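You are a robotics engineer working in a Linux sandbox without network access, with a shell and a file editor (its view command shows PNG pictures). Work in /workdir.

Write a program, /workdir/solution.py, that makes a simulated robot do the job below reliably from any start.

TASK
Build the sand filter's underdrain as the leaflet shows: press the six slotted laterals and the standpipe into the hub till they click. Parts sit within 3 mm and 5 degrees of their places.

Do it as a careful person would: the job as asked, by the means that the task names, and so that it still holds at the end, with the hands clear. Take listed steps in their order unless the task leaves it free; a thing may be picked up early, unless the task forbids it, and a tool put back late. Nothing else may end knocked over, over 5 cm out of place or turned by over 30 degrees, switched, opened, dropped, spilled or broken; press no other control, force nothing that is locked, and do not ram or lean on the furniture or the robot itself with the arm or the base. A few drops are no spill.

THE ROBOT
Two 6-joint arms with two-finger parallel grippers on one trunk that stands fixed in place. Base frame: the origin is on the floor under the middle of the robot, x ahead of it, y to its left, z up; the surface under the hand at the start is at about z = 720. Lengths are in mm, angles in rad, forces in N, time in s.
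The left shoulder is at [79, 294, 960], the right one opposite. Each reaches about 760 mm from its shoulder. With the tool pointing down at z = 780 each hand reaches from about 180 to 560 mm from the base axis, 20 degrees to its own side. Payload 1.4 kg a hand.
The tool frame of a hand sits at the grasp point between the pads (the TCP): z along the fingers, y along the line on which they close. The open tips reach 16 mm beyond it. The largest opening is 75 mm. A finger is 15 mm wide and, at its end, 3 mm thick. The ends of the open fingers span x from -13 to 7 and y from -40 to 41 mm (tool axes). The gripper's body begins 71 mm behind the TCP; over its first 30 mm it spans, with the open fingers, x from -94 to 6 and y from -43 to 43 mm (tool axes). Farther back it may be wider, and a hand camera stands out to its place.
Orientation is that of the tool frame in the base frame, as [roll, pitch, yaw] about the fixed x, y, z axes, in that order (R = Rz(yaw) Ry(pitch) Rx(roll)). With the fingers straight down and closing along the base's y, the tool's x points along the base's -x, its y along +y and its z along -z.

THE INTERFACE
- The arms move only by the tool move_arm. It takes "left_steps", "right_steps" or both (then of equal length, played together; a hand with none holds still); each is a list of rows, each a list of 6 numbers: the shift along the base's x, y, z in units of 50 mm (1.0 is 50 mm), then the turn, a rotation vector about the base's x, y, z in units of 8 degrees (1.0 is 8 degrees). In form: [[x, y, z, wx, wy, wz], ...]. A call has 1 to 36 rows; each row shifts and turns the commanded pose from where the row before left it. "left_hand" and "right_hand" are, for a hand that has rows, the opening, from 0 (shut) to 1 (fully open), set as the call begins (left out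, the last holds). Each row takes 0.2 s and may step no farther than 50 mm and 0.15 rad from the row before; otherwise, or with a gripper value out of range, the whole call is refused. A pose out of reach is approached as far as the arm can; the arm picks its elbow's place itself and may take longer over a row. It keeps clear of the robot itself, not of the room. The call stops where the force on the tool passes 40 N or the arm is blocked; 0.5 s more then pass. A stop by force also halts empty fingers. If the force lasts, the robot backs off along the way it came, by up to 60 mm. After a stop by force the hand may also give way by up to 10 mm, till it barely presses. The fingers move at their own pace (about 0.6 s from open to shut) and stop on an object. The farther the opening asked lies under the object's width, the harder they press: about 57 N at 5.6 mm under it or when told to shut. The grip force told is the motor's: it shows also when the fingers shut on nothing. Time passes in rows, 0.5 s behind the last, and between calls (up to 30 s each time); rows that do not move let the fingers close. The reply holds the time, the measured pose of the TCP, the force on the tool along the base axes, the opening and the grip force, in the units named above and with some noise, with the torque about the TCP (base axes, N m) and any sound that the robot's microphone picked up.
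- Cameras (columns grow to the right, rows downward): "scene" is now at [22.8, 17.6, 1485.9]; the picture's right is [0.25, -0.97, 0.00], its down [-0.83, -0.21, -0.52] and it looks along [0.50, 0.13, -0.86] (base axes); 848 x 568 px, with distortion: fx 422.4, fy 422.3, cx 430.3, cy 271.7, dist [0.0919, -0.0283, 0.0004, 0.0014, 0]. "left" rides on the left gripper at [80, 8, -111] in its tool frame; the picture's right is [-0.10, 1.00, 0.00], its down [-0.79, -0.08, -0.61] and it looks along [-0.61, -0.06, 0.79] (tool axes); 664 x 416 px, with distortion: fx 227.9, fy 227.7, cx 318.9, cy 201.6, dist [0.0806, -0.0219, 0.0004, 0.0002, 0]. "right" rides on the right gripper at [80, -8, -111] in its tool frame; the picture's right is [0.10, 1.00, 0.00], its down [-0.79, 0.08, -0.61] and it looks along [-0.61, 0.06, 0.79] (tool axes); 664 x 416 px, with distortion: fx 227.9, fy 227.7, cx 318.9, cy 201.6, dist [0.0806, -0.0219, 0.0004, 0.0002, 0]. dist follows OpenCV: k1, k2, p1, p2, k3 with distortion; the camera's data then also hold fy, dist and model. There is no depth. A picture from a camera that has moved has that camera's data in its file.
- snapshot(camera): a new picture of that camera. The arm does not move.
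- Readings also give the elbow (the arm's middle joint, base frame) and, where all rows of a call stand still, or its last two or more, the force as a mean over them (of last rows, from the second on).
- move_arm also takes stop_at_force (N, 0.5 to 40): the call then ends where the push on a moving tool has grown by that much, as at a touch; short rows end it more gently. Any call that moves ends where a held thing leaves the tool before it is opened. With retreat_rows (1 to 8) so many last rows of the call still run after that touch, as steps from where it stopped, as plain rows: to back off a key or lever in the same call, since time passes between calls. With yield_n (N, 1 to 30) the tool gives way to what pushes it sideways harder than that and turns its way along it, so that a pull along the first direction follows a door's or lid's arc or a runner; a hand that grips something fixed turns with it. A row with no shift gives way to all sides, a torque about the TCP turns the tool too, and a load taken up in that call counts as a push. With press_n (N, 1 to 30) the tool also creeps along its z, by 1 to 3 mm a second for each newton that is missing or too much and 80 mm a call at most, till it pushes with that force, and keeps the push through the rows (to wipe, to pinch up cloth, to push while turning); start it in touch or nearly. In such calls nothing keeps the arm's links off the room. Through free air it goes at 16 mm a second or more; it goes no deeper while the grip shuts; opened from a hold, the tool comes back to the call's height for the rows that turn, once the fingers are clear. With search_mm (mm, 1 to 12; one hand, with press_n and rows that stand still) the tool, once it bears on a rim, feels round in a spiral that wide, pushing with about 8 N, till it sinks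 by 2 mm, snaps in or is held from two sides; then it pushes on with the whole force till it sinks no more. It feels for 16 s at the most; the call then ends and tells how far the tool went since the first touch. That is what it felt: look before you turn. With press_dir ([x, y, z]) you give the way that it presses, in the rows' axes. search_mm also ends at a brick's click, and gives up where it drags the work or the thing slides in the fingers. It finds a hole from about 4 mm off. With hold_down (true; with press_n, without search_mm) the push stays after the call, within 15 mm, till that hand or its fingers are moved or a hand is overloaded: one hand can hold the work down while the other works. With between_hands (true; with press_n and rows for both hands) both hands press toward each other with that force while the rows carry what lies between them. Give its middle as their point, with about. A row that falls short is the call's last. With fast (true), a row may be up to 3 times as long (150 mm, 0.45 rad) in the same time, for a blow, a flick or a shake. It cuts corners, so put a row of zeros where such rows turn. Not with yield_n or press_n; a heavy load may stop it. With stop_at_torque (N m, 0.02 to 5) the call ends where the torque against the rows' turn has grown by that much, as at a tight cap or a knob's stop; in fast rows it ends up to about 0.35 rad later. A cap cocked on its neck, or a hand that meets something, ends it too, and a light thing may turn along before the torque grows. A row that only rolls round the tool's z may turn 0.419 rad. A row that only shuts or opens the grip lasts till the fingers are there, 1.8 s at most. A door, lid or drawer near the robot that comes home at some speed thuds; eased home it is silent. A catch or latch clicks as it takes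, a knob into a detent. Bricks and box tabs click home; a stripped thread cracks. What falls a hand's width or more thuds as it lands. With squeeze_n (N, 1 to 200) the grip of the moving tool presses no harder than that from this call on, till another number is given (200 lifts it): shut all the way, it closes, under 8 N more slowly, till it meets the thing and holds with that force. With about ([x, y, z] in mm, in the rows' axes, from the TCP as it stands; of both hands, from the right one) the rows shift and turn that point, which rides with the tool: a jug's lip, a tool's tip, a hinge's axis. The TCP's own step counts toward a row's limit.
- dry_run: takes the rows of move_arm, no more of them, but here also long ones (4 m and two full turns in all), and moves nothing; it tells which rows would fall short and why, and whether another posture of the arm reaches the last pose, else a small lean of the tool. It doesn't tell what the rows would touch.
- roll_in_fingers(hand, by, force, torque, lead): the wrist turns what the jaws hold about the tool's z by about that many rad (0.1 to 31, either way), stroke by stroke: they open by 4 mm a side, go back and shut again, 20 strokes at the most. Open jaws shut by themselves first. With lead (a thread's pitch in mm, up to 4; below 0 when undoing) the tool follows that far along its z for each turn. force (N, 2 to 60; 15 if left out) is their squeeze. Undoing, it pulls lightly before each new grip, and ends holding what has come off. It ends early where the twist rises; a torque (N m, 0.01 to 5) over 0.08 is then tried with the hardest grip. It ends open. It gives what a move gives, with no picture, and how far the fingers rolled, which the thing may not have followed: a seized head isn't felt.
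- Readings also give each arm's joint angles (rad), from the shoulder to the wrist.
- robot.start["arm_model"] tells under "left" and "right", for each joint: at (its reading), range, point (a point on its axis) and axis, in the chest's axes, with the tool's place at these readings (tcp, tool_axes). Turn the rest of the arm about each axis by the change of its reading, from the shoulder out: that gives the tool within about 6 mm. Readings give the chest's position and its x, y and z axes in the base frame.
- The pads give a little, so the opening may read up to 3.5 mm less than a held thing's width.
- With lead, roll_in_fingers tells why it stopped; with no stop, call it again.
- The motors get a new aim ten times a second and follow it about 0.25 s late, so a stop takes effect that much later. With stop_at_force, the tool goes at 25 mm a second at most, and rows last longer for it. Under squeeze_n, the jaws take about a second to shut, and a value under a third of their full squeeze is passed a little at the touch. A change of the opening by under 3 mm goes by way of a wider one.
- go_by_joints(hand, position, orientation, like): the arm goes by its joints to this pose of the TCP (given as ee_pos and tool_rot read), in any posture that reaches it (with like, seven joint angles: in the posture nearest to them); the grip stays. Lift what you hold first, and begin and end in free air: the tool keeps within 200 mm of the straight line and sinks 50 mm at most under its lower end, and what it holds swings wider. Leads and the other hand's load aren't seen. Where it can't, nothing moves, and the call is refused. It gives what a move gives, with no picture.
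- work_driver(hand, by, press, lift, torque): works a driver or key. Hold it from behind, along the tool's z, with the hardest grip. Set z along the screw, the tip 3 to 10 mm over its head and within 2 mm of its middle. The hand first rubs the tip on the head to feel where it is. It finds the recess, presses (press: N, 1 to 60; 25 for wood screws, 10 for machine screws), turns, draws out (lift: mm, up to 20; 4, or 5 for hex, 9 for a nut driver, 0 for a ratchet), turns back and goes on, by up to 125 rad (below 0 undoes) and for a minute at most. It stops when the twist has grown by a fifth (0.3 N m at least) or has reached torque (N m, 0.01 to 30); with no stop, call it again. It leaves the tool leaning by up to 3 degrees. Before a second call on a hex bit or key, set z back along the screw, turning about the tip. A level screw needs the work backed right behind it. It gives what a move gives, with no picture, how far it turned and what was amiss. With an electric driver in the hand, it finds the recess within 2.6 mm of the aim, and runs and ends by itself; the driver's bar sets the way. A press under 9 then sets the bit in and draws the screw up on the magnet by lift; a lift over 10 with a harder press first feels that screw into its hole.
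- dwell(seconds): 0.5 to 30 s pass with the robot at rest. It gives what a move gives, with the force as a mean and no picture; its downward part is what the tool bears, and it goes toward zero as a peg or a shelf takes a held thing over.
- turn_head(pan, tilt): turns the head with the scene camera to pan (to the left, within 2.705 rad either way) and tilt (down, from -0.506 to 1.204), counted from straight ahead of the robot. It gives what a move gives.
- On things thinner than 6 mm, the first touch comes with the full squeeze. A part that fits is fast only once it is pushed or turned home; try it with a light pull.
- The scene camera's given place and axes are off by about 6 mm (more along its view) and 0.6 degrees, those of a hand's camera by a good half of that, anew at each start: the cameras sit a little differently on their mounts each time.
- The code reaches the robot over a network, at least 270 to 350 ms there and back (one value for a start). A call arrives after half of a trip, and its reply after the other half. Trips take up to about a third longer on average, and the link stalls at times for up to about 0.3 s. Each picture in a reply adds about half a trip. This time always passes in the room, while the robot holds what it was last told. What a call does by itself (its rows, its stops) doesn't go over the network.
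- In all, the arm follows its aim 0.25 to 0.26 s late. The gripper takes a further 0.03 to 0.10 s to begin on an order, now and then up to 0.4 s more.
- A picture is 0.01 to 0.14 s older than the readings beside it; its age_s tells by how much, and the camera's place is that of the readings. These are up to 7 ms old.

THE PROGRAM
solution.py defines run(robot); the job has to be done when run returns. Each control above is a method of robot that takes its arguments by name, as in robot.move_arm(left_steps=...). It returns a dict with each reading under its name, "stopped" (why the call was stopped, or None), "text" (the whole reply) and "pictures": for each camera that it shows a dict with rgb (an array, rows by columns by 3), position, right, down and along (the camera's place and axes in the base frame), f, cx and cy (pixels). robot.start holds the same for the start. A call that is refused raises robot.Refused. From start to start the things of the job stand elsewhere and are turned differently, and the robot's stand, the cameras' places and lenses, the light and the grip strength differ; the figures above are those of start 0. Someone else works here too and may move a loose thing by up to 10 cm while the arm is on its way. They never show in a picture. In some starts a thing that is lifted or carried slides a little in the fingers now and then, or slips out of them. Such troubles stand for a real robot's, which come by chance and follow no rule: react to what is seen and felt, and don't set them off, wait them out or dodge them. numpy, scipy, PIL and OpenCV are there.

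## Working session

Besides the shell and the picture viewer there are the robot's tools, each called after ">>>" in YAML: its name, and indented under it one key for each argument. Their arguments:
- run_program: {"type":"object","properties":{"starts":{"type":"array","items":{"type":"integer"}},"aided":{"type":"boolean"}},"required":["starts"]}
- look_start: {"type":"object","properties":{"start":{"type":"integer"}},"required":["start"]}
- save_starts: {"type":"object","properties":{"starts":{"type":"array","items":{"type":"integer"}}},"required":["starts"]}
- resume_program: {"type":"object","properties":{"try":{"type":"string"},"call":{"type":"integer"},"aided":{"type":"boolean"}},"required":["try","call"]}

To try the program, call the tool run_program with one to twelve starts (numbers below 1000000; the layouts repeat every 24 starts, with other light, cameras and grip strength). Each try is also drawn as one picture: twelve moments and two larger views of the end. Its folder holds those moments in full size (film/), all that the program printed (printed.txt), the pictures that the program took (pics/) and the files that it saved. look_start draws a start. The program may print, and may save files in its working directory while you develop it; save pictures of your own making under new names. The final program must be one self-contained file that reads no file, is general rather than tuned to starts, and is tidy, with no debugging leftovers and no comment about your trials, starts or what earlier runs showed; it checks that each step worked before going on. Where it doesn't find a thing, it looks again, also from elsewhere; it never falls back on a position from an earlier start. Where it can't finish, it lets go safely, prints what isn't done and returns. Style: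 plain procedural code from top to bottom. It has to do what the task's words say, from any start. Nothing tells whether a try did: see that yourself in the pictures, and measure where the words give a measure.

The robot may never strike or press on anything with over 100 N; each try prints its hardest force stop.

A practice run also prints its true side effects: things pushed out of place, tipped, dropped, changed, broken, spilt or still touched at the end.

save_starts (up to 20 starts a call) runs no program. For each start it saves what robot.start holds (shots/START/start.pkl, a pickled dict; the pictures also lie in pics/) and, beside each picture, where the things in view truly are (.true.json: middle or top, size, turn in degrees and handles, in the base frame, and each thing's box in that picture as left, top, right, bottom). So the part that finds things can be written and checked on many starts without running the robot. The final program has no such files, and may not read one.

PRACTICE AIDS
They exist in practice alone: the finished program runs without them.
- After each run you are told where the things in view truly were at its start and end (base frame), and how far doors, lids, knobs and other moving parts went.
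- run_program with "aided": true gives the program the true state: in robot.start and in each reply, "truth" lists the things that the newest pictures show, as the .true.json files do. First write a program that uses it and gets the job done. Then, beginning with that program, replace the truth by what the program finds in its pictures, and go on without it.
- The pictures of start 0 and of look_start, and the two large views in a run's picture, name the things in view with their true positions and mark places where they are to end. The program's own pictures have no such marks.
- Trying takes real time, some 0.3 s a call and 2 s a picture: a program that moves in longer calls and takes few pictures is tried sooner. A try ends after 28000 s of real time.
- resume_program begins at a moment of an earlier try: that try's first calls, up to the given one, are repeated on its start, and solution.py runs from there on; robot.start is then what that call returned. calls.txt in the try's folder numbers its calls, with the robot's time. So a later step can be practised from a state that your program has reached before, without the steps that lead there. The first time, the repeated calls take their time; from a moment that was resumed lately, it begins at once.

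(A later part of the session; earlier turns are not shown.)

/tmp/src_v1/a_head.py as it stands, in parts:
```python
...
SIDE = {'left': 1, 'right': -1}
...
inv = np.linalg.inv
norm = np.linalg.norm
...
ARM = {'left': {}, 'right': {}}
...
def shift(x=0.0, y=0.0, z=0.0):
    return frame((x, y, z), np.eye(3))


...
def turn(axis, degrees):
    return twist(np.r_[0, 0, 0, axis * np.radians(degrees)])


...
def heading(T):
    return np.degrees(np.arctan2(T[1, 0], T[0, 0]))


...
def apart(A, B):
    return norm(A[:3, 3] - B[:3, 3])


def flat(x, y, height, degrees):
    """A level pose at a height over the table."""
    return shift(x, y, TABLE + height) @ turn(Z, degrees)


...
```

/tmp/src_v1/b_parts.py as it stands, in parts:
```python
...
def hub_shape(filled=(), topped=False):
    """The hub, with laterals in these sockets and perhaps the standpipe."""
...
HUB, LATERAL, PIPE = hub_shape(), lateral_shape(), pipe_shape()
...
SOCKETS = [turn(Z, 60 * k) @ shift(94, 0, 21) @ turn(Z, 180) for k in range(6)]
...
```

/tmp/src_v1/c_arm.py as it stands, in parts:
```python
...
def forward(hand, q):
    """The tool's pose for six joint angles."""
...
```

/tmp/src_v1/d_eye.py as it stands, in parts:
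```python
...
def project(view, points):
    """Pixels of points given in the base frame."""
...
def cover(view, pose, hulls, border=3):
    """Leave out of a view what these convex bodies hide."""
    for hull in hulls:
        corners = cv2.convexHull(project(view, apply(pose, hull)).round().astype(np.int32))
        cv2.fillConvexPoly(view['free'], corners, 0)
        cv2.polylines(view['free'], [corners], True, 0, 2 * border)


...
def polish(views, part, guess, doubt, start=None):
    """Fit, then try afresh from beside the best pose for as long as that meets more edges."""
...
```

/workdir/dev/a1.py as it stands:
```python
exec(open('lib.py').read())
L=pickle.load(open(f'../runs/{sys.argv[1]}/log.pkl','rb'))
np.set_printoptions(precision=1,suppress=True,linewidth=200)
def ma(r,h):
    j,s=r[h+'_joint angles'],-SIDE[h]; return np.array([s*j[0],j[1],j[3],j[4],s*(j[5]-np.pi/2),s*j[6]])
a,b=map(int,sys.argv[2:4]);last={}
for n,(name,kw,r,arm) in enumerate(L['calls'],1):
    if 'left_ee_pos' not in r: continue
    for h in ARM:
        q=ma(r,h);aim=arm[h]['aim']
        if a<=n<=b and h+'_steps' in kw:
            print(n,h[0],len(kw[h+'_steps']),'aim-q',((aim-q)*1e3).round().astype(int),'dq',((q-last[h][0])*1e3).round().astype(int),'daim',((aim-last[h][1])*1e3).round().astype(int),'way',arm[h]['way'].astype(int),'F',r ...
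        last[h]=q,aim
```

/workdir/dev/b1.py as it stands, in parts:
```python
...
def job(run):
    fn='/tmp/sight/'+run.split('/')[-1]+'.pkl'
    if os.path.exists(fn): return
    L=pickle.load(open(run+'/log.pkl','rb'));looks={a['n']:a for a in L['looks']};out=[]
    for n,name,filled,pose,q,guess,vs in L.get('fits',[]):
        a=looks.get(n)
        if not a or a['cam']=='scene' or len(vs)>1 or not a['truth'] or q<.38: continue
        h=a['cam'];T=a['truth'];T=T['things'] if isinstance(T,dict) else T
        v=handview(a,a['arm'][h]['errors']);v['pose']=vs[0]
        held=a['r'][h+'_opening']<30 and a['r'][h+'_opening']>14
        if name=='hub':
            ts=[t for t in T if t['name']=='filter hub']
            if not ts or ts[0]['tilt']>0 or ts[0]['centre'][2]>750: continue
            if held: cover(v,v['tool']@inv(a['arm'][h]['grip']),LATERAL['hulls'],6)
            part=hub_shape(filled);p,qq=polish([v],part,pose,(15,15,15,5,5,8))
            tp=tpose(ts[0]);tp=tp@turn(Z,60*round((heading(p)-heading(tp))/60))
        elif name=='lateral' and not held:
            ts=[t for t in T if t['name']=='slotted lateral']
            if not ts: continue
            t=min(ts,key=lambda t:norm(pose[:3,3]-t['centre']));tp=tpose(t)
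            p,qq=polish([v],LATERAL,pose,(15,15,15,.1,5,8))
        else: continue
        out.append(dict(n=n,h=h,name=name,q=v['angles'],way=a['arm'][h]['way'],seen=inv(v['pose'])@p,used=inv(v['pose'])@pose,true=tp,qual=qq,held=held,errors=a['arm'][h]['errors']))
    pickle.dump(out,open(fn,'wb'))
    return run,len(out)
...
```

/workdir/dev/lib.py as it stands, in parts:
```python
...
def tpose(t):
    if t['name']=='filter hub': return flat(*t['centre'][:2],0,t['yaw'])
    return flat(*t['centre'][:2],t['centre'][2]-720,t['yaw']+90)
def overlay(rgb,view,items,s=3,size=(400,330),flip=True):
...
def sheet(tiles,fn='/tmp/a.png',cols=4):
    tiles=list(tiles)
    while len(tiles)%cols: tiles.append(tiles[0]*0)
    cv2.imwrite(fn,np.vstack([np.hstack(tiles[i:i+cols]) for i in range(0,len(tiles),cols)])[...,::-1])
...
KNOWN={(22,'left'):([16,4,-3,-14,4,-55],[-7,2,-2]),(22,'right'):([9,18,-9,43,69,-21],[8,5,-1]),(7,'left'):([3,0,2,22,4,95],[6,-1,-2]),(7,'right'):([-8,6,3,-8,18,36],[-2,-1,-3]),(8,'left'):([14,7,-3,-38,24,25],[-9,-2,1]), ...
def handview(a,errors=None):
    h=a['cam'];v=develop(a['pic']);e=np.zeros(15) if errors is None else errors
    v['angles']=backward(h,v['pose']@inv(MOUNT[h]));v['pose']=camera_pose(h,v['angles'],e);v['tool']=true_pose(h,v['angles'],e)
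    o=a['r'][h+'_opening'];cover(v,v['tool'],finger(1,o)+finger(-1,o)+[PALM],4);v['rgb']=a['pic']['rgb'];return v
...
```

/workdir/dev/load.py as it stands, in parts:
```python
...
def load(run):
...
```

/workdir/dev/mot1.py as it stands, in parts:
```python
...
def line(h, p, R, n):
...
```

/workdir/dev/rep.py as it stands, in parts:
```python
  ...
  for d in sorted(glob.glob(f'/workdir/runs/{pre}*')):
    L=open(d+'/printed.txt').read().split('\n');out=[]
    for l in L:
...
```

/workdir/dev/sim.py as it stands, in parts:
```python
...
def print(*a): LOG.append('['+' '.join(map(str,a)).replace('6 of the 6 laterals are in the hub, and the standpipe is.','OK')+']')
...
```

View /tmp/a.png

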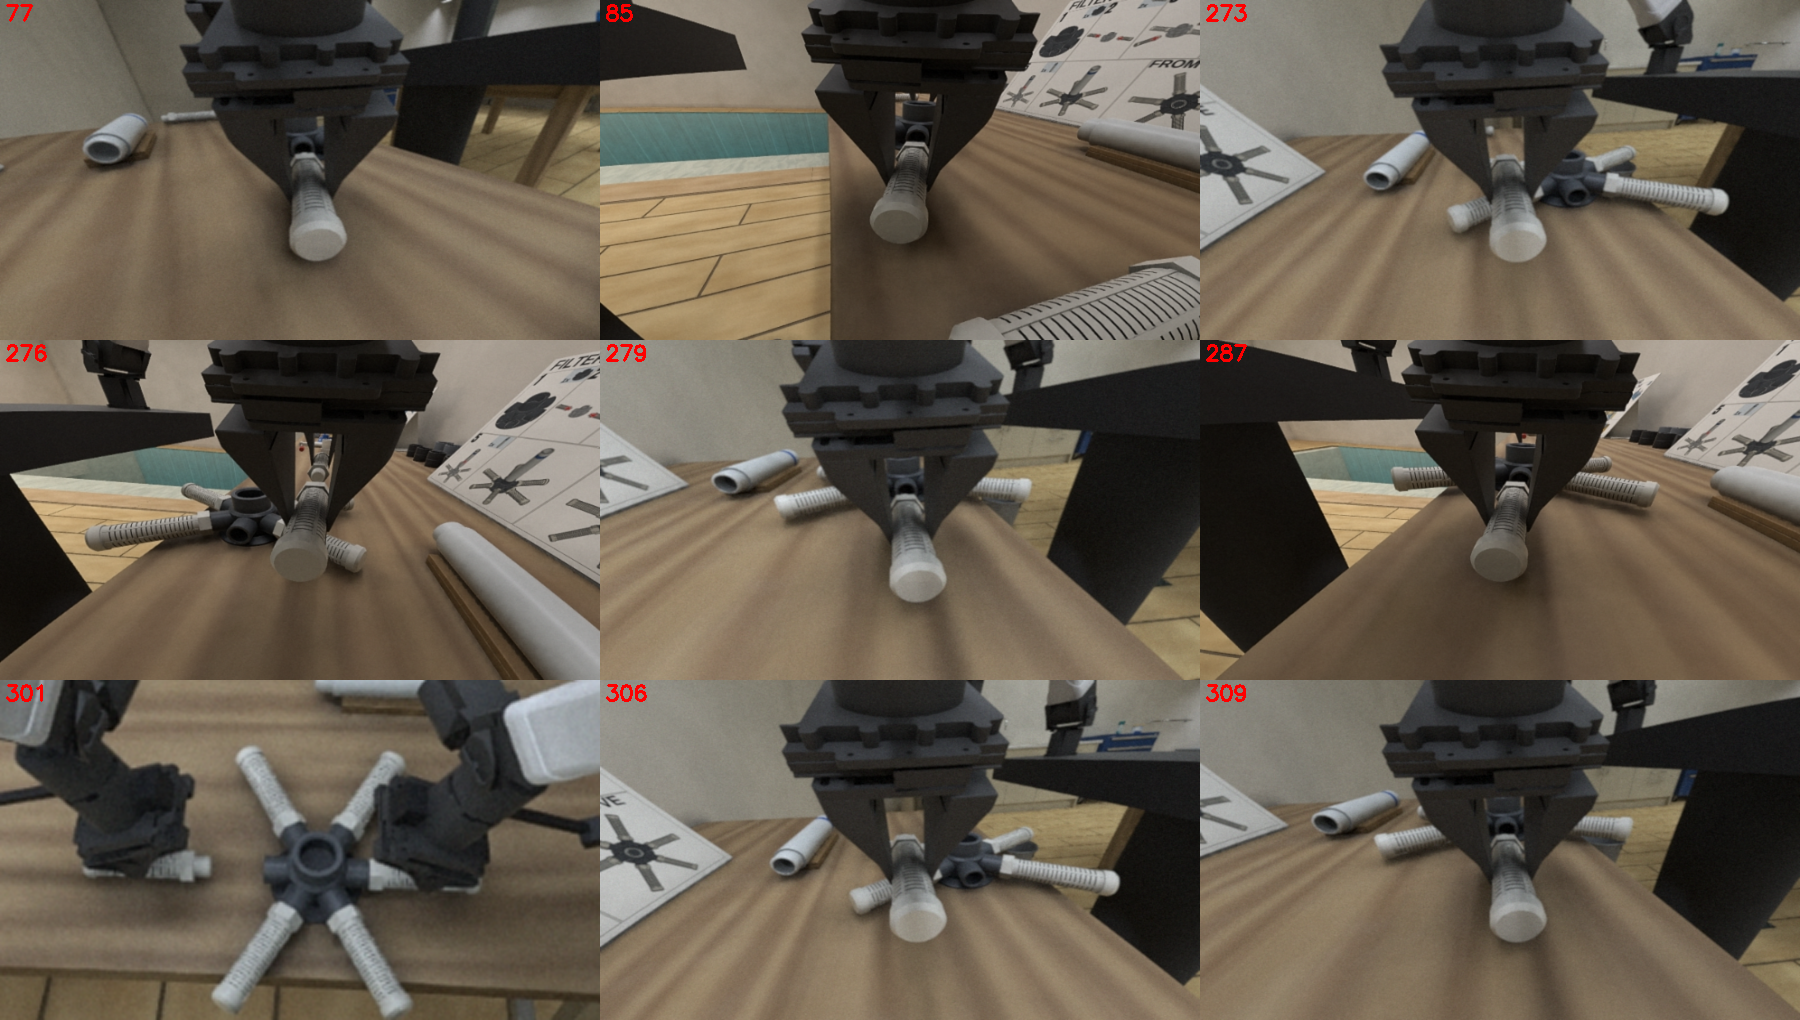

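```bash
cd /workdir/dev && sed -i "s/v\['angles'\]=backward(h,v\['pose'\]@inv(MOUNT\[h\]));/v['angles']=backward(h,v['pose']@inv(MOUNT[h]))-BACKLASH*(a['arm'][h]['way'] if 'arm' in a and not raw else 0);/; s/def handview(a,errors=None):/def handview(a,errors=None,raw=False):/" lib.py && sed -i "s/v=handview(a,a\['arm'\]\[h\]\['errors'\])/v=handview(a,a['arm'][h]['errors'],True)/" b1.py && cat > b4.py <<'EOF'
exec(open('lib.py').read())
np.set_printoptions(precision=1,suppress=True,linewidth=220)
def cases(pres):
  for run in [r for p in pres for r in sorted(glob.glob(f'../runs/{p}*'))]:
    L=pickle.load(open(run+'/log.pkl','rb'));looks={a['n']:a for a in L['looks']};side={};scene=None
    for n,name,filled,pose,q,guess,vs in L['fits']:
        a=looks.get(n)
        if not a: continue
        h=a['cam']
        if h=='scene':
            if name=='hub': scene=pose
            continue
        if not 14<a['r'][h+'_opening']<30: continue
        if name=='hub': side[h]=a,pose,filled,q
        elif name=='lateral' and h in side:
            T=a['truth'];T=T['things'] if isinstance(T,dict) else T
            th=[t for t in T if t['name']=='filter hub'];tl=[t for t in T if t['name']=='slotted lateral']
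            if not th: continue
            th=tpose(th[0]);tl=tpose(min(tl,key=lambda t:norm(pose[:3,3]-t['centre'])))
            b,hub,filled,qh=side[h]
            v1=handview(b,b['arm'][h]['errors']);cover(v1,v1['tool']@inv(b['arm'][h]['grip']),LATERAL['hulls'],6)
            v2=handview(a,a['arm'][h]['errors']);cover(v2,pose,LATERAL['hulls'],2)
            yield run[8:],n,h,v1,v2,hub,qh,scene,hub_shape(filled),pose,th,tl
def off(hub,lat):
    S=min((hub@s for s in SOCKETS),key=lambda S:apart(S,lat));m=(S@shift(44))[:3,3];t=(lat@shift(60))[:3,3]
    ax=turn(Z,heading(S))[:3,:3];return m,t,ax
def err(hub,lat,th,tl):
    m,t,ax=off(hub,lat);M,T_,_=off(th,tl);return ((t-m)-(T_-M))@ax
if __name__=='__main__':
  R=[];tiles=[]
  for run,n,h,v1,v2,hub,qh,scene,part,lat,th,tl in cases(sys.argv[1:]):
    level=flat(*hub[:2,3],0,heading(hub));sc=flat(*scene[:2,3],0,heading(scene))
    j,qj=polish([v1,v2],part,level,(10,10,2.5,.5,.7,8),hub)
    k,qk=polish([v1,v2],part,sc,(1,1,.3,.1,.1,.3),hub)
    l,ql=polish([v2],part,sc,(1,1,.3,.1,.1,.3))
    e=[err(p,lat,th,tl)[1:] for p in (hub,sc,j,k,l)];R.append(e)
    print(run,n,h[0],len(part['filled']),f'q {qh:.2f} {qj:.2f} {qk:.2f} {ql:.2f}',*e)
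    tiles.append(overlay(v2['rgb'],v2,[(part,j)],s=3,size=(450,250)))
  R=np.array(R);print('side, scene, joint, joint+prior, lineup+prior\n mean',*R.mean(0),'\n sd',*R.std(0),'\n max',*abs(R).max(0))
  sheet(tiles[-16:])
EOF
OMP_NUM_THREADS=1 timeout 570 python b4.py 015 016
```

```text
015_start0 98 l 0 q 0.67 0.65 0.62 0.43 [-0.9  0.4] [0.4 0.5] [0.1 1.5] [-0.5  1. ] [0.3 0.7]
015_start0 106 r 0 q 0.65 0.62 0.59 0.57 [ 3.4 -0.6] [ 2.6 -0.5] [2.4 0.8] [2.8 0.1] [ 1.7 -1. ]
015_start0 160 l 2 q 0.67 0.60 0.59 0.55 [-1.8 -0.4] [ 0.6 -0.3] [-1.6 -0.2] [-1.4  0. ] [-0.2 -0.4]
015_start0 168 r 2 q 0.69 0.60 0.61 0.64 [-1.  -1.2] [ 1.  -0.5] [-1. -1.] [-1.1 -0.5] [-1.3 -0.3]
015_start0 242 l 4 q 0.64 0.52 0.51 0.45 [-1.7 -1.3] [4.8 0.3] [-1.3 -0.5] [-0.1  0.5] [5.  0.9]
015_start0 250 r 4 q 0.68 0.61 0.60 0.70 [ 1.1 -0.1] [-2.9  0.1] [1.  0.4] [0.9 0.4] [-0.5  0.3]
016_start1 78 l 0 q 0.65 0.60 0.56 0.55 [-0.5  0.4] [-2.2 -1.4] [-0.5  0.5] [-1.2 -0.7] [ 1.  -1.5]
016_start1 86 r 0 q 0.60 0.56 0.51 0.30 [1.8 1.5] [ 1.6 -0.4] [2.1 1.3] [2.9 0.4] [-0.1 -0.4]
016_start1 110 r 0 q 0.61 0.57 0.25 0.26 [1.  0.5] [-2.6 -1. ] [1.1 0.7] [-5.5  0.5] [-0.6 -1. ]
016_start2 138 l 0 q 0.62 0.62 0.60 0.36 [-1.   0.5] [-2.3 -0.1] [-0.7  0.9] [-1.4  0.3] [-1.5 -0.1]
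016_start2 146 r 0 q 0.67 0.63 0.63 0.33 [ 1.2 -0.4] [-0.2 -0.6] [ 1.3 -0.5] [ 1.2 -0.4] [-1.1 -0.4]
016_start2 220 l 2 q 0.61 0.57 0.55 0.56 [-0.3 -1. ] [ 0.2 -0.9] [0.4 0.4] [0.2 0.1] [ 0.  -0.2]
016_start2 227 r 2 q 0.63 0.59 0.58 0.67 [ 3.4 -1.1] [ 1.  -1.2] [ 3.4 -1. ] [ 3.2 -0.8] [ 0.  -0.8]
016_start2 299 l 4 q 0.61 0.53 0.49 0.59 [-1.  -0.9] [ 2.5 -0.1] [0.6 1.5] [0.2 0.8] [0.3 0.6]
016_start2 307 r 4 q 0.63 0.59 0.58 0.79 [ 3.  -1.3] [-2.1 -0.8] [ 2.8 -0.4] [ 2.4 -0.3] [ 0.2 -0.7]
016_start5 100 l 0 q 0.65 0.64 0.64 0.27 [-0.4  0.7] [-2.4 -0. ] [-0.3  0.6] [-0.2  0.5] [-3.5  0.3]
016_start5 109 r 0 q 0.62 0.59 0.59 0.38 [2.  0.1] [ 1.5 -0.6] [2.1 0.1] [ 2.1 -0.1] [-0.2 -0.5]
016_start6 98 l 0 q 0.65 0.65 0.60 0.42 [-0.6 -0.1] [-1.7  0.1] [0.6 1.8] [-0.6  0. ] [0.4 0. ]
016_start6 107 r 0 q 0.64 0.56 0.53 0.60 [ 4.6 -1.8] [ 3.4 -1.2] [ 4.2 -0.8] [ 4.5 -1. ] [ 1.4 -1. ]
016_start6 132 l 0 q 0.69 0.66 0.64 0.26 [0.  0.8] [-2.1  0.6] [0.5 1.8] [-0.1  0.8] [-3.3  0.9]
016_start6 140 r 0 q 0.59 0.53 0.51 0.40 [ 4.3 -1.7] [3.4 0.1] [ 4.5 -1.9] [3.7 0.2] [0.7 0.3]
016_start6 163 r 0 q 0.60 0.54 0.17 0.22 [ 2.3 -0.8] [-2.1 -0.2] [ 3.7 -3. ] [-4.2  0.2] [-1.2 -0.2]
016_start6 235 l 2 q 0.65 0.61 0.59 0.69 [-1.4 -0.2] [-0.5  0.5] [-0.6  0.5] [-0.8  0.5] [-0.4  0.3]
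016_start6 245 r 2 q 0.64 0.58 0.56 0.72 [ 3.1 -0.8] [ 2.1 -0.1] [2.8 0.3] [2.7 0.5] [1.3 0.4]
016_start6 319 l 4 q 0.62 0.54 0.52 0.64 [-2.6 -1.2] [-0.1  0.2] [-0.4  0.8] [-1.1  0.4] [-0.7  0.1]
016_start6 326 r 4 q 0.59 0.49 0.44 0.71 [ 4.4 -1.6] [ 2.5 -1.2] [2.1 1.7] [ 3.9 -0.8] [ 1.7 -0. ]
016_start7 77 l 0 q 0.55 0.55 0.55 0.46 [0.9 0.9] [-1.2  0.7] [0.7 1.2] [0.7 1. ] [0.6 1. ]
016_start7 85 r 0 q 0.60 0.57 0.57 0.55 [ 2.6 -0.2] [ 3.2 -0.6] [2.3 0.2] [ 2.5 -0. ] [ 0.4 -0.1]
016_start7 136 l 2 q 0.57 0.53 0.49 0.51 [-0.3  3.3] [-1.5  2.3] [-1.3  1.5] [-1.   1.9] [-3.4  2.1]
016_start7 144 r 2 q 0.65 0.57 0.57 0.48 [-1.  -1.4] [ 2.8 -0.5] [-0.9 -1.1] [-0.1 -0.1] [ 0.  -0.3]
016_start7 198 l 2 q 0.58 0.53 0.52 0.45 [-2.1  0.9] [-1.9  1.4] [-2.3  0.3] [-1.9  0.7] [-4.   1.2]
016_start7 206 r 2 q 0.65 0.58 0.58 0.49 [ 0.1 -1.8] [ 2.9 -1.1] [ 0.1 -1.8] [ 0.7 -0.9] [ 0.6 -0.9]
016_start7 279 l 4 q 0.54 0.49 0.46 0.47 [-4.2 -2.7] [1.8 1.5] [-2.2  0.1] [-0.7  1.4] [0.3 1.2]
016_start7 287 r 4 q 0.62 0.61 0.58 0.68 [ 2.6 -0.3] [ 0.7 -0.5] [2.3 0.3] [2.2 0.2] [ 0.8 -0.1]
016_start7 309 l 4 q 0.53 0.49 0.30 0.37 [-5.4 -1.7] [3.1 2. ] [-3.4  0.9] [0.4 4.2] [0. 2.]
side, scene, joint, joint+prior, lineup+prior
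 mean [ 0.4 -0.4] [ 0.5 -0.1] [0.7 0.2] [0.4 0.3] [-0.2  0.1] 
 sd [2.4 1.1] [2.2 0.9] [1.9 1.1] [2.2 0.9] [1.7 0.8] 
 max [5.4 3.3] [4.8 2.3] [4.5 3. ] [5.5 4.2] [5.  2.1]
```

```bash
cd /workdir/dev && cat > b5.py <<'EOF'
__name__='x';exec(open('b4.py').read())
tiles=[]
for i,(run,n,h,v1,v2,hub,qh,scene,part,lat,th,tl) in enumerate(cases(sys.argv[1:])):
    if i%2!=(i//2)%2: continue
    m,t,ax=off(hub,lat);c=project(v2,m[None])[0];k=-5
    A=np.array([[k,0,150-k*c[0]],[0,k,170-k*c[1]]],float)
    im=(255*(v2['rgb']/255.)**.55).astype('uint8');im=cv2.warpAffine(im,A,(300,300),flags=cv2.INTER_CUBIC)
    fr=cv2.warpAffine(v2['free'],A,(300,300))>.9
    cs,_=cv2.findContours(np.uint8(fr),cv2.RETR_LIST,cv2.CHAIN_APPROX_NONE);cv2.drawContours(im,cs,-1,(0,255,0),1)
    cv2.putText(im,f'{run[-1]} {n}{h[0]}',(5,20),0,.6,(255,0,0),2);tiles.append(im)
sheet(tiles,cols=6)
EOF
python b5.py 015 016
```

```text
(no output)
```

View /tmp/a.png

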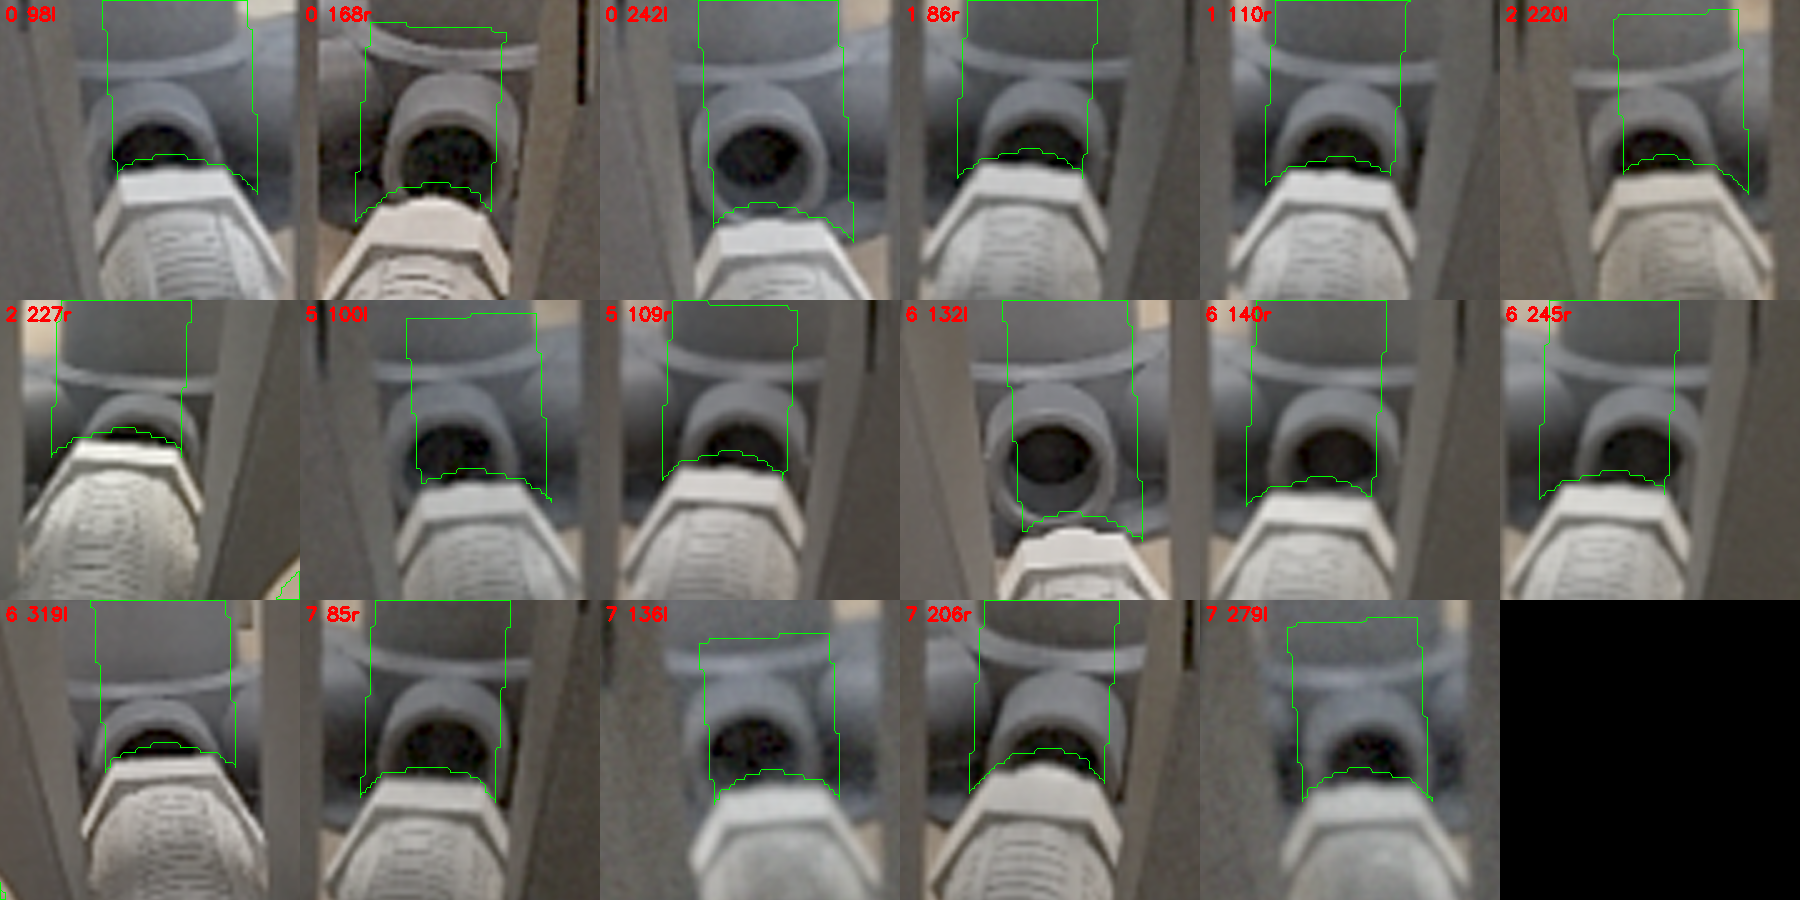

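```bash
cd /workdir/dev && python a1.py 016_start7 307 318 | grep " l "; echo; python a1.py 016_start7 145 152 | grep " r "; echo;  python a1.py 016_start7 288 294 | grep " r "; echo; python a1.py 016_start1 79 94 | grep " l "
```

```text
307 l 10 aim-q [  4 -33  18 -20  24   6] dq [  77 -125  503 -354   18   77] daim [  92 -183  540 -377   20  103] way [ 1 -1  1 -1  1  1] F [4.8, -1.3, -2.3] 
308 l 1 aim-q [  4 -31  18 -18  24   6] dq [ 0 -2  0 -2  0  0] daim [0 0 0 0 0 0] way [ 1 -1  1 -1  1  1] F [5.8, -1.5, -2.9] 
310 l 3 aim-q [ -9 -27  11 -15  24 -18] dq [-17  -2   5 -10   0 -11] daim [-30   2  -2  -8   0 -35] way [-1 -1  1 -1  1 -1] F [4.9, 0.1, -1.9] 
311 l 3 aim-q [ -9  21 -24  -8  23 -18] dq [-20   2   0 -13   2 -28] daim [-20  50 -35  -6   1 -28] way [-1  1 -1 -1  1 -1] F [-5.0, 1.2, 1.1] 
312 l 3 aim-q [ -7  19 -15  -8  21 -17] dq [-17  12 -23   0   1 -19] daim [-16  10 -13   0  -1 -18] way [-1  1 -1 -1  1 -1] F [-4.7, 0.9, 1.4] 
313 l 3 aim-q [ -7  18  14 -12  18 -15] dq [-14   2   4  -3   0 -19] daim [-14   1  32  -7  -2 -17] way [-1  1  1 -1  1 -1] F [0.3, 0.5, 3.8] 
314 l 3 aim-q [ -7  18  12 -13  16 -13] dq [-16   3   1 -10   0 -17] daim [-16   2  -1 -11  -2 -15] way [-1  1  1 -1  1 -1] F [0.7, 1.6, 2.4] 
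315 l 3 aim-q [ -7  18 -22 -11 -12 -14] dq [-19   2  -1  -9  -5 -18] daim [-19   3 -35  -7 -33 -19] way [-1  1 -1 -1 -1 -1] F [-5.0, 1.6, 1.4] 
316 l 3 aim-q [-11  16 -12 -14 -11 -19] dq [-12   7 -25   0  -5 -14] daim [-16   4 -14  -2  -4 -19] way [-1  1 -1 -1 -1 -1] F [-4.2, 1.5, 1.2] 
317 l 3 aim-q [-23  13  -5 -28  20 -16] dq [ -7   0  -2   0  -9 -17] daim [-19  -2   5 -15  22 -14] way [-1  1 -1 -1 -1 -1] F [-5.0, 4.6, 2.2] 
318 l 3 aim-q [-34  12   0 -42  53 -15] dq [-4  0  0 -2 -3 -2] daim [-16  -1   5 -16  30  -1] way [-1  1 -1 -1 -1 -1] F [-2.3, 7.1, 3.0] 

145 r 3 aim-q [  8 -37  72 -45 -10  11] dq [14  0 14 -7  0 13] daim [ 30 -42  34 -21   0  33] way [ 1 -1  1 -1 -1  1] F [1.8, 1.5, -0.1] 
146 r 3 aim-q [ 10 -58  74 -49  -8  13] dq [ 14 -10  47 -28  -1  12] daim [ 16 -31  49 -31   1  14] way [ 1 -1  1 -1 -1  1] F [9.5, 4.0, -1.1] 
147 r 3 aim-q [  9 -56  39 -33  -6  13] dq [ 16 -33  61 -35   0  14] daim [ 14 -32  26 -19   2  15] way [ 1 -1  1 -1 -1  1] F [9.9, 5.5, -2.9] 
148 r 3 aim-q [  6 -58  54 -23  -4  15] dq [ 14  -6 -82  -7   0  12] daim [ 11  -8 -67   2   2  13] way [ 1 -1 -1 -1 -1  1] F [8.3, 4.5, -1.9] 
149 r 3 aim-q [  5 -55  58 -23  -2  12] dq [-2 -5 21 44  0  4] daim [-3 -2 26 44  2  1] way [ 1 -1  1  1 -1  1] F [0.2, -0.1, -1.3] 

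288 r 3 aim-q [  5  23  -8 -29 -10  12] dq [ 21   2 -18  -4   0  16] daim [ 30   8 -43  -5   2  32] way [ 1  1 -1 -1 -1  1] F [-3.4, -1.8, 0.9] 
289 r 3 aim-q [ 11  25 -14 -33  13  14] dq [10 12 -1 -2  4 17] daim [16 14 -7 -6 27 19] way [ 1  1 -1 -1  1  1] F [-4.8, -2.8, 1.5] 
290 r 3 aim-q [ 10  21 -13 -25  12  12] dq [ 23  14 -20 -17   5  20] daim [ 22  10 -19  -9   5  18] way [ 1  1 -1 -1  1  1] F [-4.5, -3.0, 1.4] 
291 r 3 aim-q [  9  22 -10   2  12  15] dq [ 14   3 -15  14   3  10] daim [ 14   5 -12  41   2  13] way [ 1  1 -1  1  1  1] F [-4.6, -2.5, 0.7] 
292 r 3 aim-q [  7  19  -8 -23  10   9] dq [ 19  13 -13   2   4  26] daim [ 16   9 -11 -23   3  21] way [ 1  1 -1 -1  1  1] F [-4.5, -2.5, 1.2] 
293 r 3 aim-q [  6  21 -12 -25   7  10] dq [12  0 -7 -9  5  9] daim [ 11   3 -11 -11   2   9] way [ 1  1 -1 -1  1  1] F [-3.3, -2.8, 1.8] 
294 r 3 aim-q [  6  17 -14 -38 -13  11] dq [ 11   8 -12  -5  -2   5] daim [ 11   4 -14 -18 -22   6] way [ 1  1 -1 -1  1  1] F [-4.8, -4.1, 1.8] 

79 l 3 aim-q [-10  20  -7 -20  11 -13] dq [-10   8 -22   0   0  -5] daim [-12   9 -43   0  -3 -12] way [-1  1 -1 -1  1 -1] F [-2.4, 2.4, 1.4] 
80 l 3 aim-q [ -7  25 -13 -19 -13 -17] dq [-16   4  -2  -2  -5 -14] daim [-13   9  -8   0 -29 -18] way [-1  1 -1 -1 -1 -1] F [-3.8, 3.1, 1.8] 
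81 l 3 aim-q [ -6  25 -18 -16  -6 -15] dq [ -9  14 -17  -1 -12 -17] daim [ -9  14 -21   2  -5 -16] way [-1  1 -1 -1 -1 -1] F [-4.5, 4.3, 2.0] 
82 l 3 aim-q [ -5  23 -11 -12  -2  -9] dq [-12  12 -27   0   0 -16] daim [-11   9 -20   4   4 -10] way [-1  1 -1 -1 -1 -1] F [-5.0, 3.3, 1.9] 
83 l 3 aim-q [ -8  25 -16   9  -2  -9] dq [-7  5 -5  8  1 -4] daim [-10   7 -10  29   1  -4] way [-1  1 -1  1 -1 -1] F [-5.2, 4.3, 1.1] 
92 l 3 aim-q [-10  23  -9  -2  -6 -16] dq [-10   7 -23   9   0  -8] daim [-14   9 -21   1  -4 -14] way [-1  1 -1  1 -1 -1] F [-2.7, 3.3, 1.1] 
93 l 3 aim-q [-11  27 -19  -5  -9 -16] dq [-14   8  -7   0  -3 -18] daim [-15  12 -17  -3  -7 -18] way [-1  1 -1  1 -1 -1] F [-4.6, 4.0, 2.3] 
94 l 3 aim-q [ -9  23 -14 -29   7 -11] dq [-11   7 -22   2  -2  -5] daim [ -9   3 -16 -22  14  -1] way [-1  1 -1  1 -1 -1] F [-3.4, 2.2, 0.7] 
```

```bash
cd /workdir/dev && cat > b6.py <<'EOF'
exec(open('lib.py').read())
np.set_printoptions(precision=2,suppress=True,linewidth=200)
def ma(r,h):
    j,s=r[h+'_joint angles'],-SIDE[h]; return np.array([s*j[0],j[1],j[3],j[4],s*(j[5]-np.pi/2),s*j[6]])
for run in [r for p in sys.argv[1:] for r in sorted(glob.glob(f'../runs/{p}*'))]:
  L=pickle.load(open(run+'/log.pkl','rb'));last=-9
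  for n,(name,kw,r,arm) in enumerate(L['calls'],1):
    if 'left_ee_pos' not in r: continue
    for h in ARM:
        q=ma(r,h);aim=arm[h]['aim']
        if h+'_steps' in kw and abs(aim-q)[:3].max()>.045 and len(kw[h+'_steps'])!=36:
            if n-last>2: print(run[8:],n,h[0],len(kw[h+'_steps']),'q',q,'aim-q',((aim-q)*1e3).round().astype(int),'xyz',(forward(h,aim)-forward(h,q))[:3,3].round(),'F',r[h+'_wrist_force'])
            last=n
EOF
python b6.py 015 016 | head -50; python - <<'EOF'
import pickle
s=pickle.load(open('/workdir/shots/0/start.pkl','rb'))
print([ (j['range']) for j in s['arm_model']['left']['joints']] if 'joints' in s['arm_model']['left'] else s['arm_model']['left'])
EOF
```

```text
015_start0 117 r 3 q [ 0.63  0.65  1.95  0.16 -0.29 -0.63] aim-q [ 17  14 -47 -59 -13  16] xyz [17. 25. 10.] F [-5.2, -8.2, 0.5]
015_start0 177 r 3 q [ 0.58  1.19  0.86  1.14 -0.31 -1.8 ] aim-q [ 12 -48  30  -6 -40  -7] xyz [-6. 12. 16.] F [6.3, 1.9, -3.1]
016_start1 97 r 3 q [ 0.23  0.74  1.78  0.5  -0.41 -1.37] aim-q [ 49  22 -21 -44 -87  16] xyz [ 2. 37. -0.] F [-3.5, -10.3, 5.0]
016_start1 120 r 3 q [ 0.23  0.75  1.75  0.52 -0.4  -1.39] aim-q [ 55  12  -7 -60 -94  15] xyz [ 1. 41.  1.] F [-1.0, -10.6, 6.0]
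016_start2 48 l 30 q [-0.61  1.28  0.44  1.42  0.01 -0.96] aim-q [  4  60 -38  44  13 -14] xyz [ -9.   6. -18.] F [-0.4, -0.9, 2.6]
016_start2 260 l 22 q [-0.67  0.84  1.44  0.7  -0.02 -0.14] aim-q [  7 -52   3 -17  12  15] xyz [11. -6. 21.] F [4.8, -4.0, -4.8]
016_start3 8 l 21 q [-0.81  1.16  0.66  1.19 -0.73 -0.91] aim-q [ -5  46 -52  29 -20 -17] xyz [ 0. -0. -8.] F [-6.7, 9.8, -0.9]
016_start5 144 l 3 q [-0.7   0.69  1.68  0.47 -0.07 -0.13] aim-q [  -5   47   32 -102   12  -17] xyz [ -0.  -6. -24.] F [-2.8, 1.0, 11.7]
016_start5 149 l 3 q [-0.58  0.6   1.84  0.54 -0.26 -1.05] aim-q [  -3   57   48 -148  -10  -22] xyz [  6.  -4. -28.] F [-1.6, -0.3, 18.9]
016_start5 153 l 3 q [-0.58  0.6   1.84  0.53 -0.26 -1.05] aim-q [  -4   62   36 -138   -7  -14] xyz [  6.  -5. -28.] F [-3.2, 1.9, 17.2]
016_start5 157 l 3 q [-0.58  0.6   1.84  0.52 -0.25 -1.05] aim-q [   2   51   49 -101  -16   -9] xyz [ -2.   5. -27.] F [1.5, -1.9, 16.6]
016_start5 161 l 3 q [-0.58  0.6   1.84  0.51 -0.26 -1.04] aim-q [  4  51  48 -90  -5 -14] xyz [ -4.   5. -27.] F [0.3, -1.8, 15.6]
016_start5 165 l 3 q [-0.58  0.6   1.84  0.52 -0.25 -1.05] aim-q [  1  56  38 -89 -18 -19] xyz [ -1.   4. -27.] F [-1.9, -0.5, 13.9]
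016_start5 169 l 3 q [-0.57  0.59  1.85  0.52 -0.25 -1.05] aim-q [  -2   56   40 -104   12   -9] xyz [ -2.  -2. -27.] F [-1.5, -0.6, 17.5]
016_start5 173 l 3 q [-0.58  0.6   1.84  0.53 -0.25 -1.05] aim-q [ -4  48  48 -98 -25  -7] xyz [ -2.   4. -26.] F [0.2, -0.7, 15.7]
016_start5 177 l 3 q [-0.58  0.6   1.84  0.52 -0.26 -1.04] aim-q [ -2  55  41 -98 -11 -26] xyz [ -2.   2. -27.] F [-2.1, -0.3, 14.4]
016_start5 180 l 3 q [-0.58  0.59  1.85  0.53 -0.26 -1.05] aim-q [ -4  46  11 -62  -8 -15] xyz [  2.  -2. -18.] F [-5.4, 3.2, 10.1]
016_start5 185 l 3 q [-0.58  0.6   1.84  0.52 -0.25 -1.05] aim-q [  1  50  41 -91 -16 -16] xyz [ -1.   4. -26.] F [-0.9, -1.3, 15.0]
016_start5 189 l 3 q [-0.58  0.6   1.84  0.52 -0.26 -1.05] aim-q [   0   56   47 -106   -5   -9] xyz [ -2.   2. -29.] F [-0.2, -0.6, 17.8]
016_start5 193 l 3 q [-0.58  0.6   1.84  0.52 -0.25 -1.05] aim-q [  0  55  35 -91 -12  -8] xyz [ -1.   3. -26.] F [-1.9, 0.2, 15.0]
016_start5 197 l 3 q [-0.58  0.6   1.84  0.51 -0.26 -1.04] aim-q [  0  54  36 -90  -7 -18] xyz [ -1.   2. -26.] F [-3.5, 1.0, 14.6]
016_start5 201 l 3 q [-0.58  0.6   1.84  0.52 -0.25 -1.05] aim-q [  0  48  46 -91 -18 -13] xyz [ -2.   5. -26.] F [0.1, -2.0, 16.7]
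016_start5 205 l 3 q [-0.58  0.6   1.84  0.52 -0.26 -1.05] aim-q [  0  55  38 -90 -10  -9] xyz [ -2.   3. -27.] F [-1.1, 0.5, 15.2]
016_start5 209 l 3 q [-0.58  0.6   1.84  0.52 -0.25 -1.04] aim-q [  0  51  41 -92 -20   6] xyz [ -1.   5. -26.] F [-1.2, 0.4, 14.7]
016_start5 213 l 3 q [-0.58  0.6   1.84  0.52 -0.26 -1.05] aim-q [ -4  52  40 -89 -13 -15] xyz [ -3.   2. -26.] F [0.0, -1.5, 16.1]
016_start5 217 l 3 q [-0.58  0.6   1.85  0.51 -0.25 -1.05] aim-q [  0  62  19 -77  15 -13] xyz [ -2.  -3. -26.] F [-3.8, 2.4, 14.4]
016_start5 221 l 3 q [-0.58  0.6   1.84  0.52 -0.25 -1.05] aim-q [  1  52  40 -94 -14  13] xyz [ -1.   4. -26.] F [-0.7, -1.3, 15.8]
016_start5 225 l 3 q [-0.58  0.6   1.84  0.51 -0.26 -1.04] aim-q [  0  52  45 -84  -7 -14] xyz [ -5.   4. -27.] F [0.2, -0.8, 17.2]
016_start5 229 l 3 q [-0.58  0.6   1.84  0.52 -0.26 -1.05] aim-q [-10  53  42 -89 -10 -14] xyz [ -5.   0. -27.] F [0.2, 0.9, 15.8]
016_start5 233 l 3 q [-0.58  0.6   1.84  0.51 -0.25 -1.05] aim-q [ -2  56  27 -80  12  13] xyz [ -3.  -1. -25.] F [-3.3, 1.4, 16.0]
016_start6 115 l 3 q [-0.21  0.88  1.48  0.67  0.43  1.44] aim-q [-38  48 -12 -18  62 -24] xyz [-10. -26. -16.] F [-5.5, 7.8, 6.9]
016_start6 150 l 3 q [-0.24  0.85  1.48  0.68  0.42  1.4 ] aim-q [-41   2 -45 -42  98 -12] xyz [ 14. -41.  15.] F [-6.5, 9.5, -1.6]
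016_start6 256 l 3 q [-0.37  0.87  1.51  0.59  0.41  1.26] aim-q [-46  21 -29 -63  65 -15] xyz [  5. -38.   2.] F [-7.1, 10.5, 2.2]
016_start6 311 l 26 q [-0.24  1.13  0.83  1.04  0.6   1.4 ] aim-q [ -8 -48  18   6  21  17] xyz [-1. -7. 21.] F [7.4, -1.1, -1.8]
016_start6 395 r 3 q [-0.09  1.31  0.77  0.4   0.05  1.69] aim-q [ -2  39 -47  31  16  16] xyz [ -1.  -4. -12.] F [-11.8, 1.2, 2.4]
016_start7 142 r 18 q [ 0.52  1.37  0.48  1.32 -0.28 -1.76] aim-q [ -7   5  51 -32 -10  -9] xyz [ -4.  -5. -15.] F [-0.5, 0.4, 2.2]
016_start7 204 r 17 q [ 0.52  1.36  0.48  1.32 -0.28 -1.77] aim-q [ -5   9  61 -42 -12  -4] xyz [ -6.  -4. -20.] F [-0.3, 1.8, 1.1]
016_start7 216 r 3 q [ 0.6   1.3   0.65  1.21 -0.29 -1.68] aim-q [ 55   9  20  14 -80   3] xyz [-34.  27.  -9.] F [12.8, -1.5, 4.2]
016_start7 224 r 7 q [ 0.59  1.36  0.3   1.48 -0.33 -1.69] aim-q [ -9 -31 105 -55 -10 -13] xyz [ -2.  -4. -11.] F [-4.0, -2.4, 1.5]
016_start7 241 l 28 q [-0.67  0.7   1.65  0.52  0.02  0.03] aim-q [-11 -47  10 -19 -15 -21] xyz [ 5. -8. 17.] F [5.3, -3.5, -4.7]
016_start7 319 l 3 q [-0.33  0.62  1.98  0.35  0.4   1.12] aim-q [-45  12   3 -55  90 -16] xyz [ -5. -33.   0.] F [0.6, 8.8, 2.4]
{'at': [0.31364, 0.28222, 0.0, 1.62124, 1.2343, 1.55474, 0.30316], 'range': [[-2.58309, 3.01942], [-1.53589, 2.05949], [0.0, 0.0], [0.03491, 3.05433], [-1.53589, 1.53589], [0.03491, 3.10669], [-2.05949, 2.05949]], 'point': [[60.0, 300.0, -40.9], [79.0, 293.8, 0.0], [79.0, 293.8, 0.0], [149.0, 271.1, 253.6], [387.9, 193.6, 230.3], [425.7, 181.4, 156.4], [388.1, 193.0, 121.0]], 'axis': [[0.0, 0.0, -1.0], [0.3085, 0.9512, 0.0], [0.0, 0.0, 0.0], [0.3085, 0.9512, 0.0], [0.3085, 0.9512, 0.0], [0.9512, -0.3085, 0.004], [0.0012, 0.0165, 0.9999]], 'slides': [False, False, False, False, False, False, False], 'tcp': [344.0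, 191.3, -10.0], 'tool_axes': [[-0.9999, 0.0104, 0.001], [0.0104, 0.9998, -0.0165], [-0.0012, -0.0165, -0.9999]]}
```

```bash
cd /workdir/dev && cat > b7.py <<'EOF'
exec(open('lib.py').read())
def ma(r,h):
    j,s=r[h+'_joint angles'],-SIDE[h]; return np.array([s*j[0],j[1],j[3],j[4],s*(j[5]-np.pi/2),s*j[6]])
rows=[]
for run in [r for p in sys.argv[1:] for r in sorted(glob.glob(f'../runs/{p}*'))]:
  L=pickle.load(open(run+'/log.pkl','rb'));last={}
  P=open(run+'/printed.txt').read()
  import re
  bad=set()
  for m in re.finditer(r'\[\s*(\d+)\s+\d+\] press ',P): bad|=set(range(int(m[1])+2,int(m[1])+16))
  for n,(name,kw,r,arm) in enumerate(L['calls'],1):
    if 'left_ee_pos' not in r: continue
    for h in ARM:
        q=ma(r,h);aim=arm[h]['aim']
        if h in last and len(kw.get(h+'_steps',[]))==3 and n not in bad and q[2]>.8 and r[h+'_wrist_force'][2]<7: rows.append((q-last[h][0],aim-q,aim-last[h][1],q))
        last[h]=q,aim
R=np.array(rows)*1e3;print(len(R))
tiles=[]
for j in range(6):
    im=np.full((450,600,3),255,'uint8')
    for g in range(-40,41,10):
        cv2.line(im,(300+g*7,0),(300+g*7,450),(220,)*3 if g else (0,0,0));cv2.line(im,(0,225+g*5),(600,225+g*5),(220,)*3 if g else (0,0,0))
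    for r in R: cv2.circle(im,(int(300+r[0,j]*7),int(225-r[1,j]*5)),2,(255,0,0) if r[3,2]<1300 else (0,0,255),-1)
    cv2.putText(im,f'j{j}: aim-q vs dq',(5,20),0,.6,(0,0,0),1);tiles.append(im)
sheet(tiles,cols=3)
EOF
python b7.py 014 015 016
```

```text
580
```

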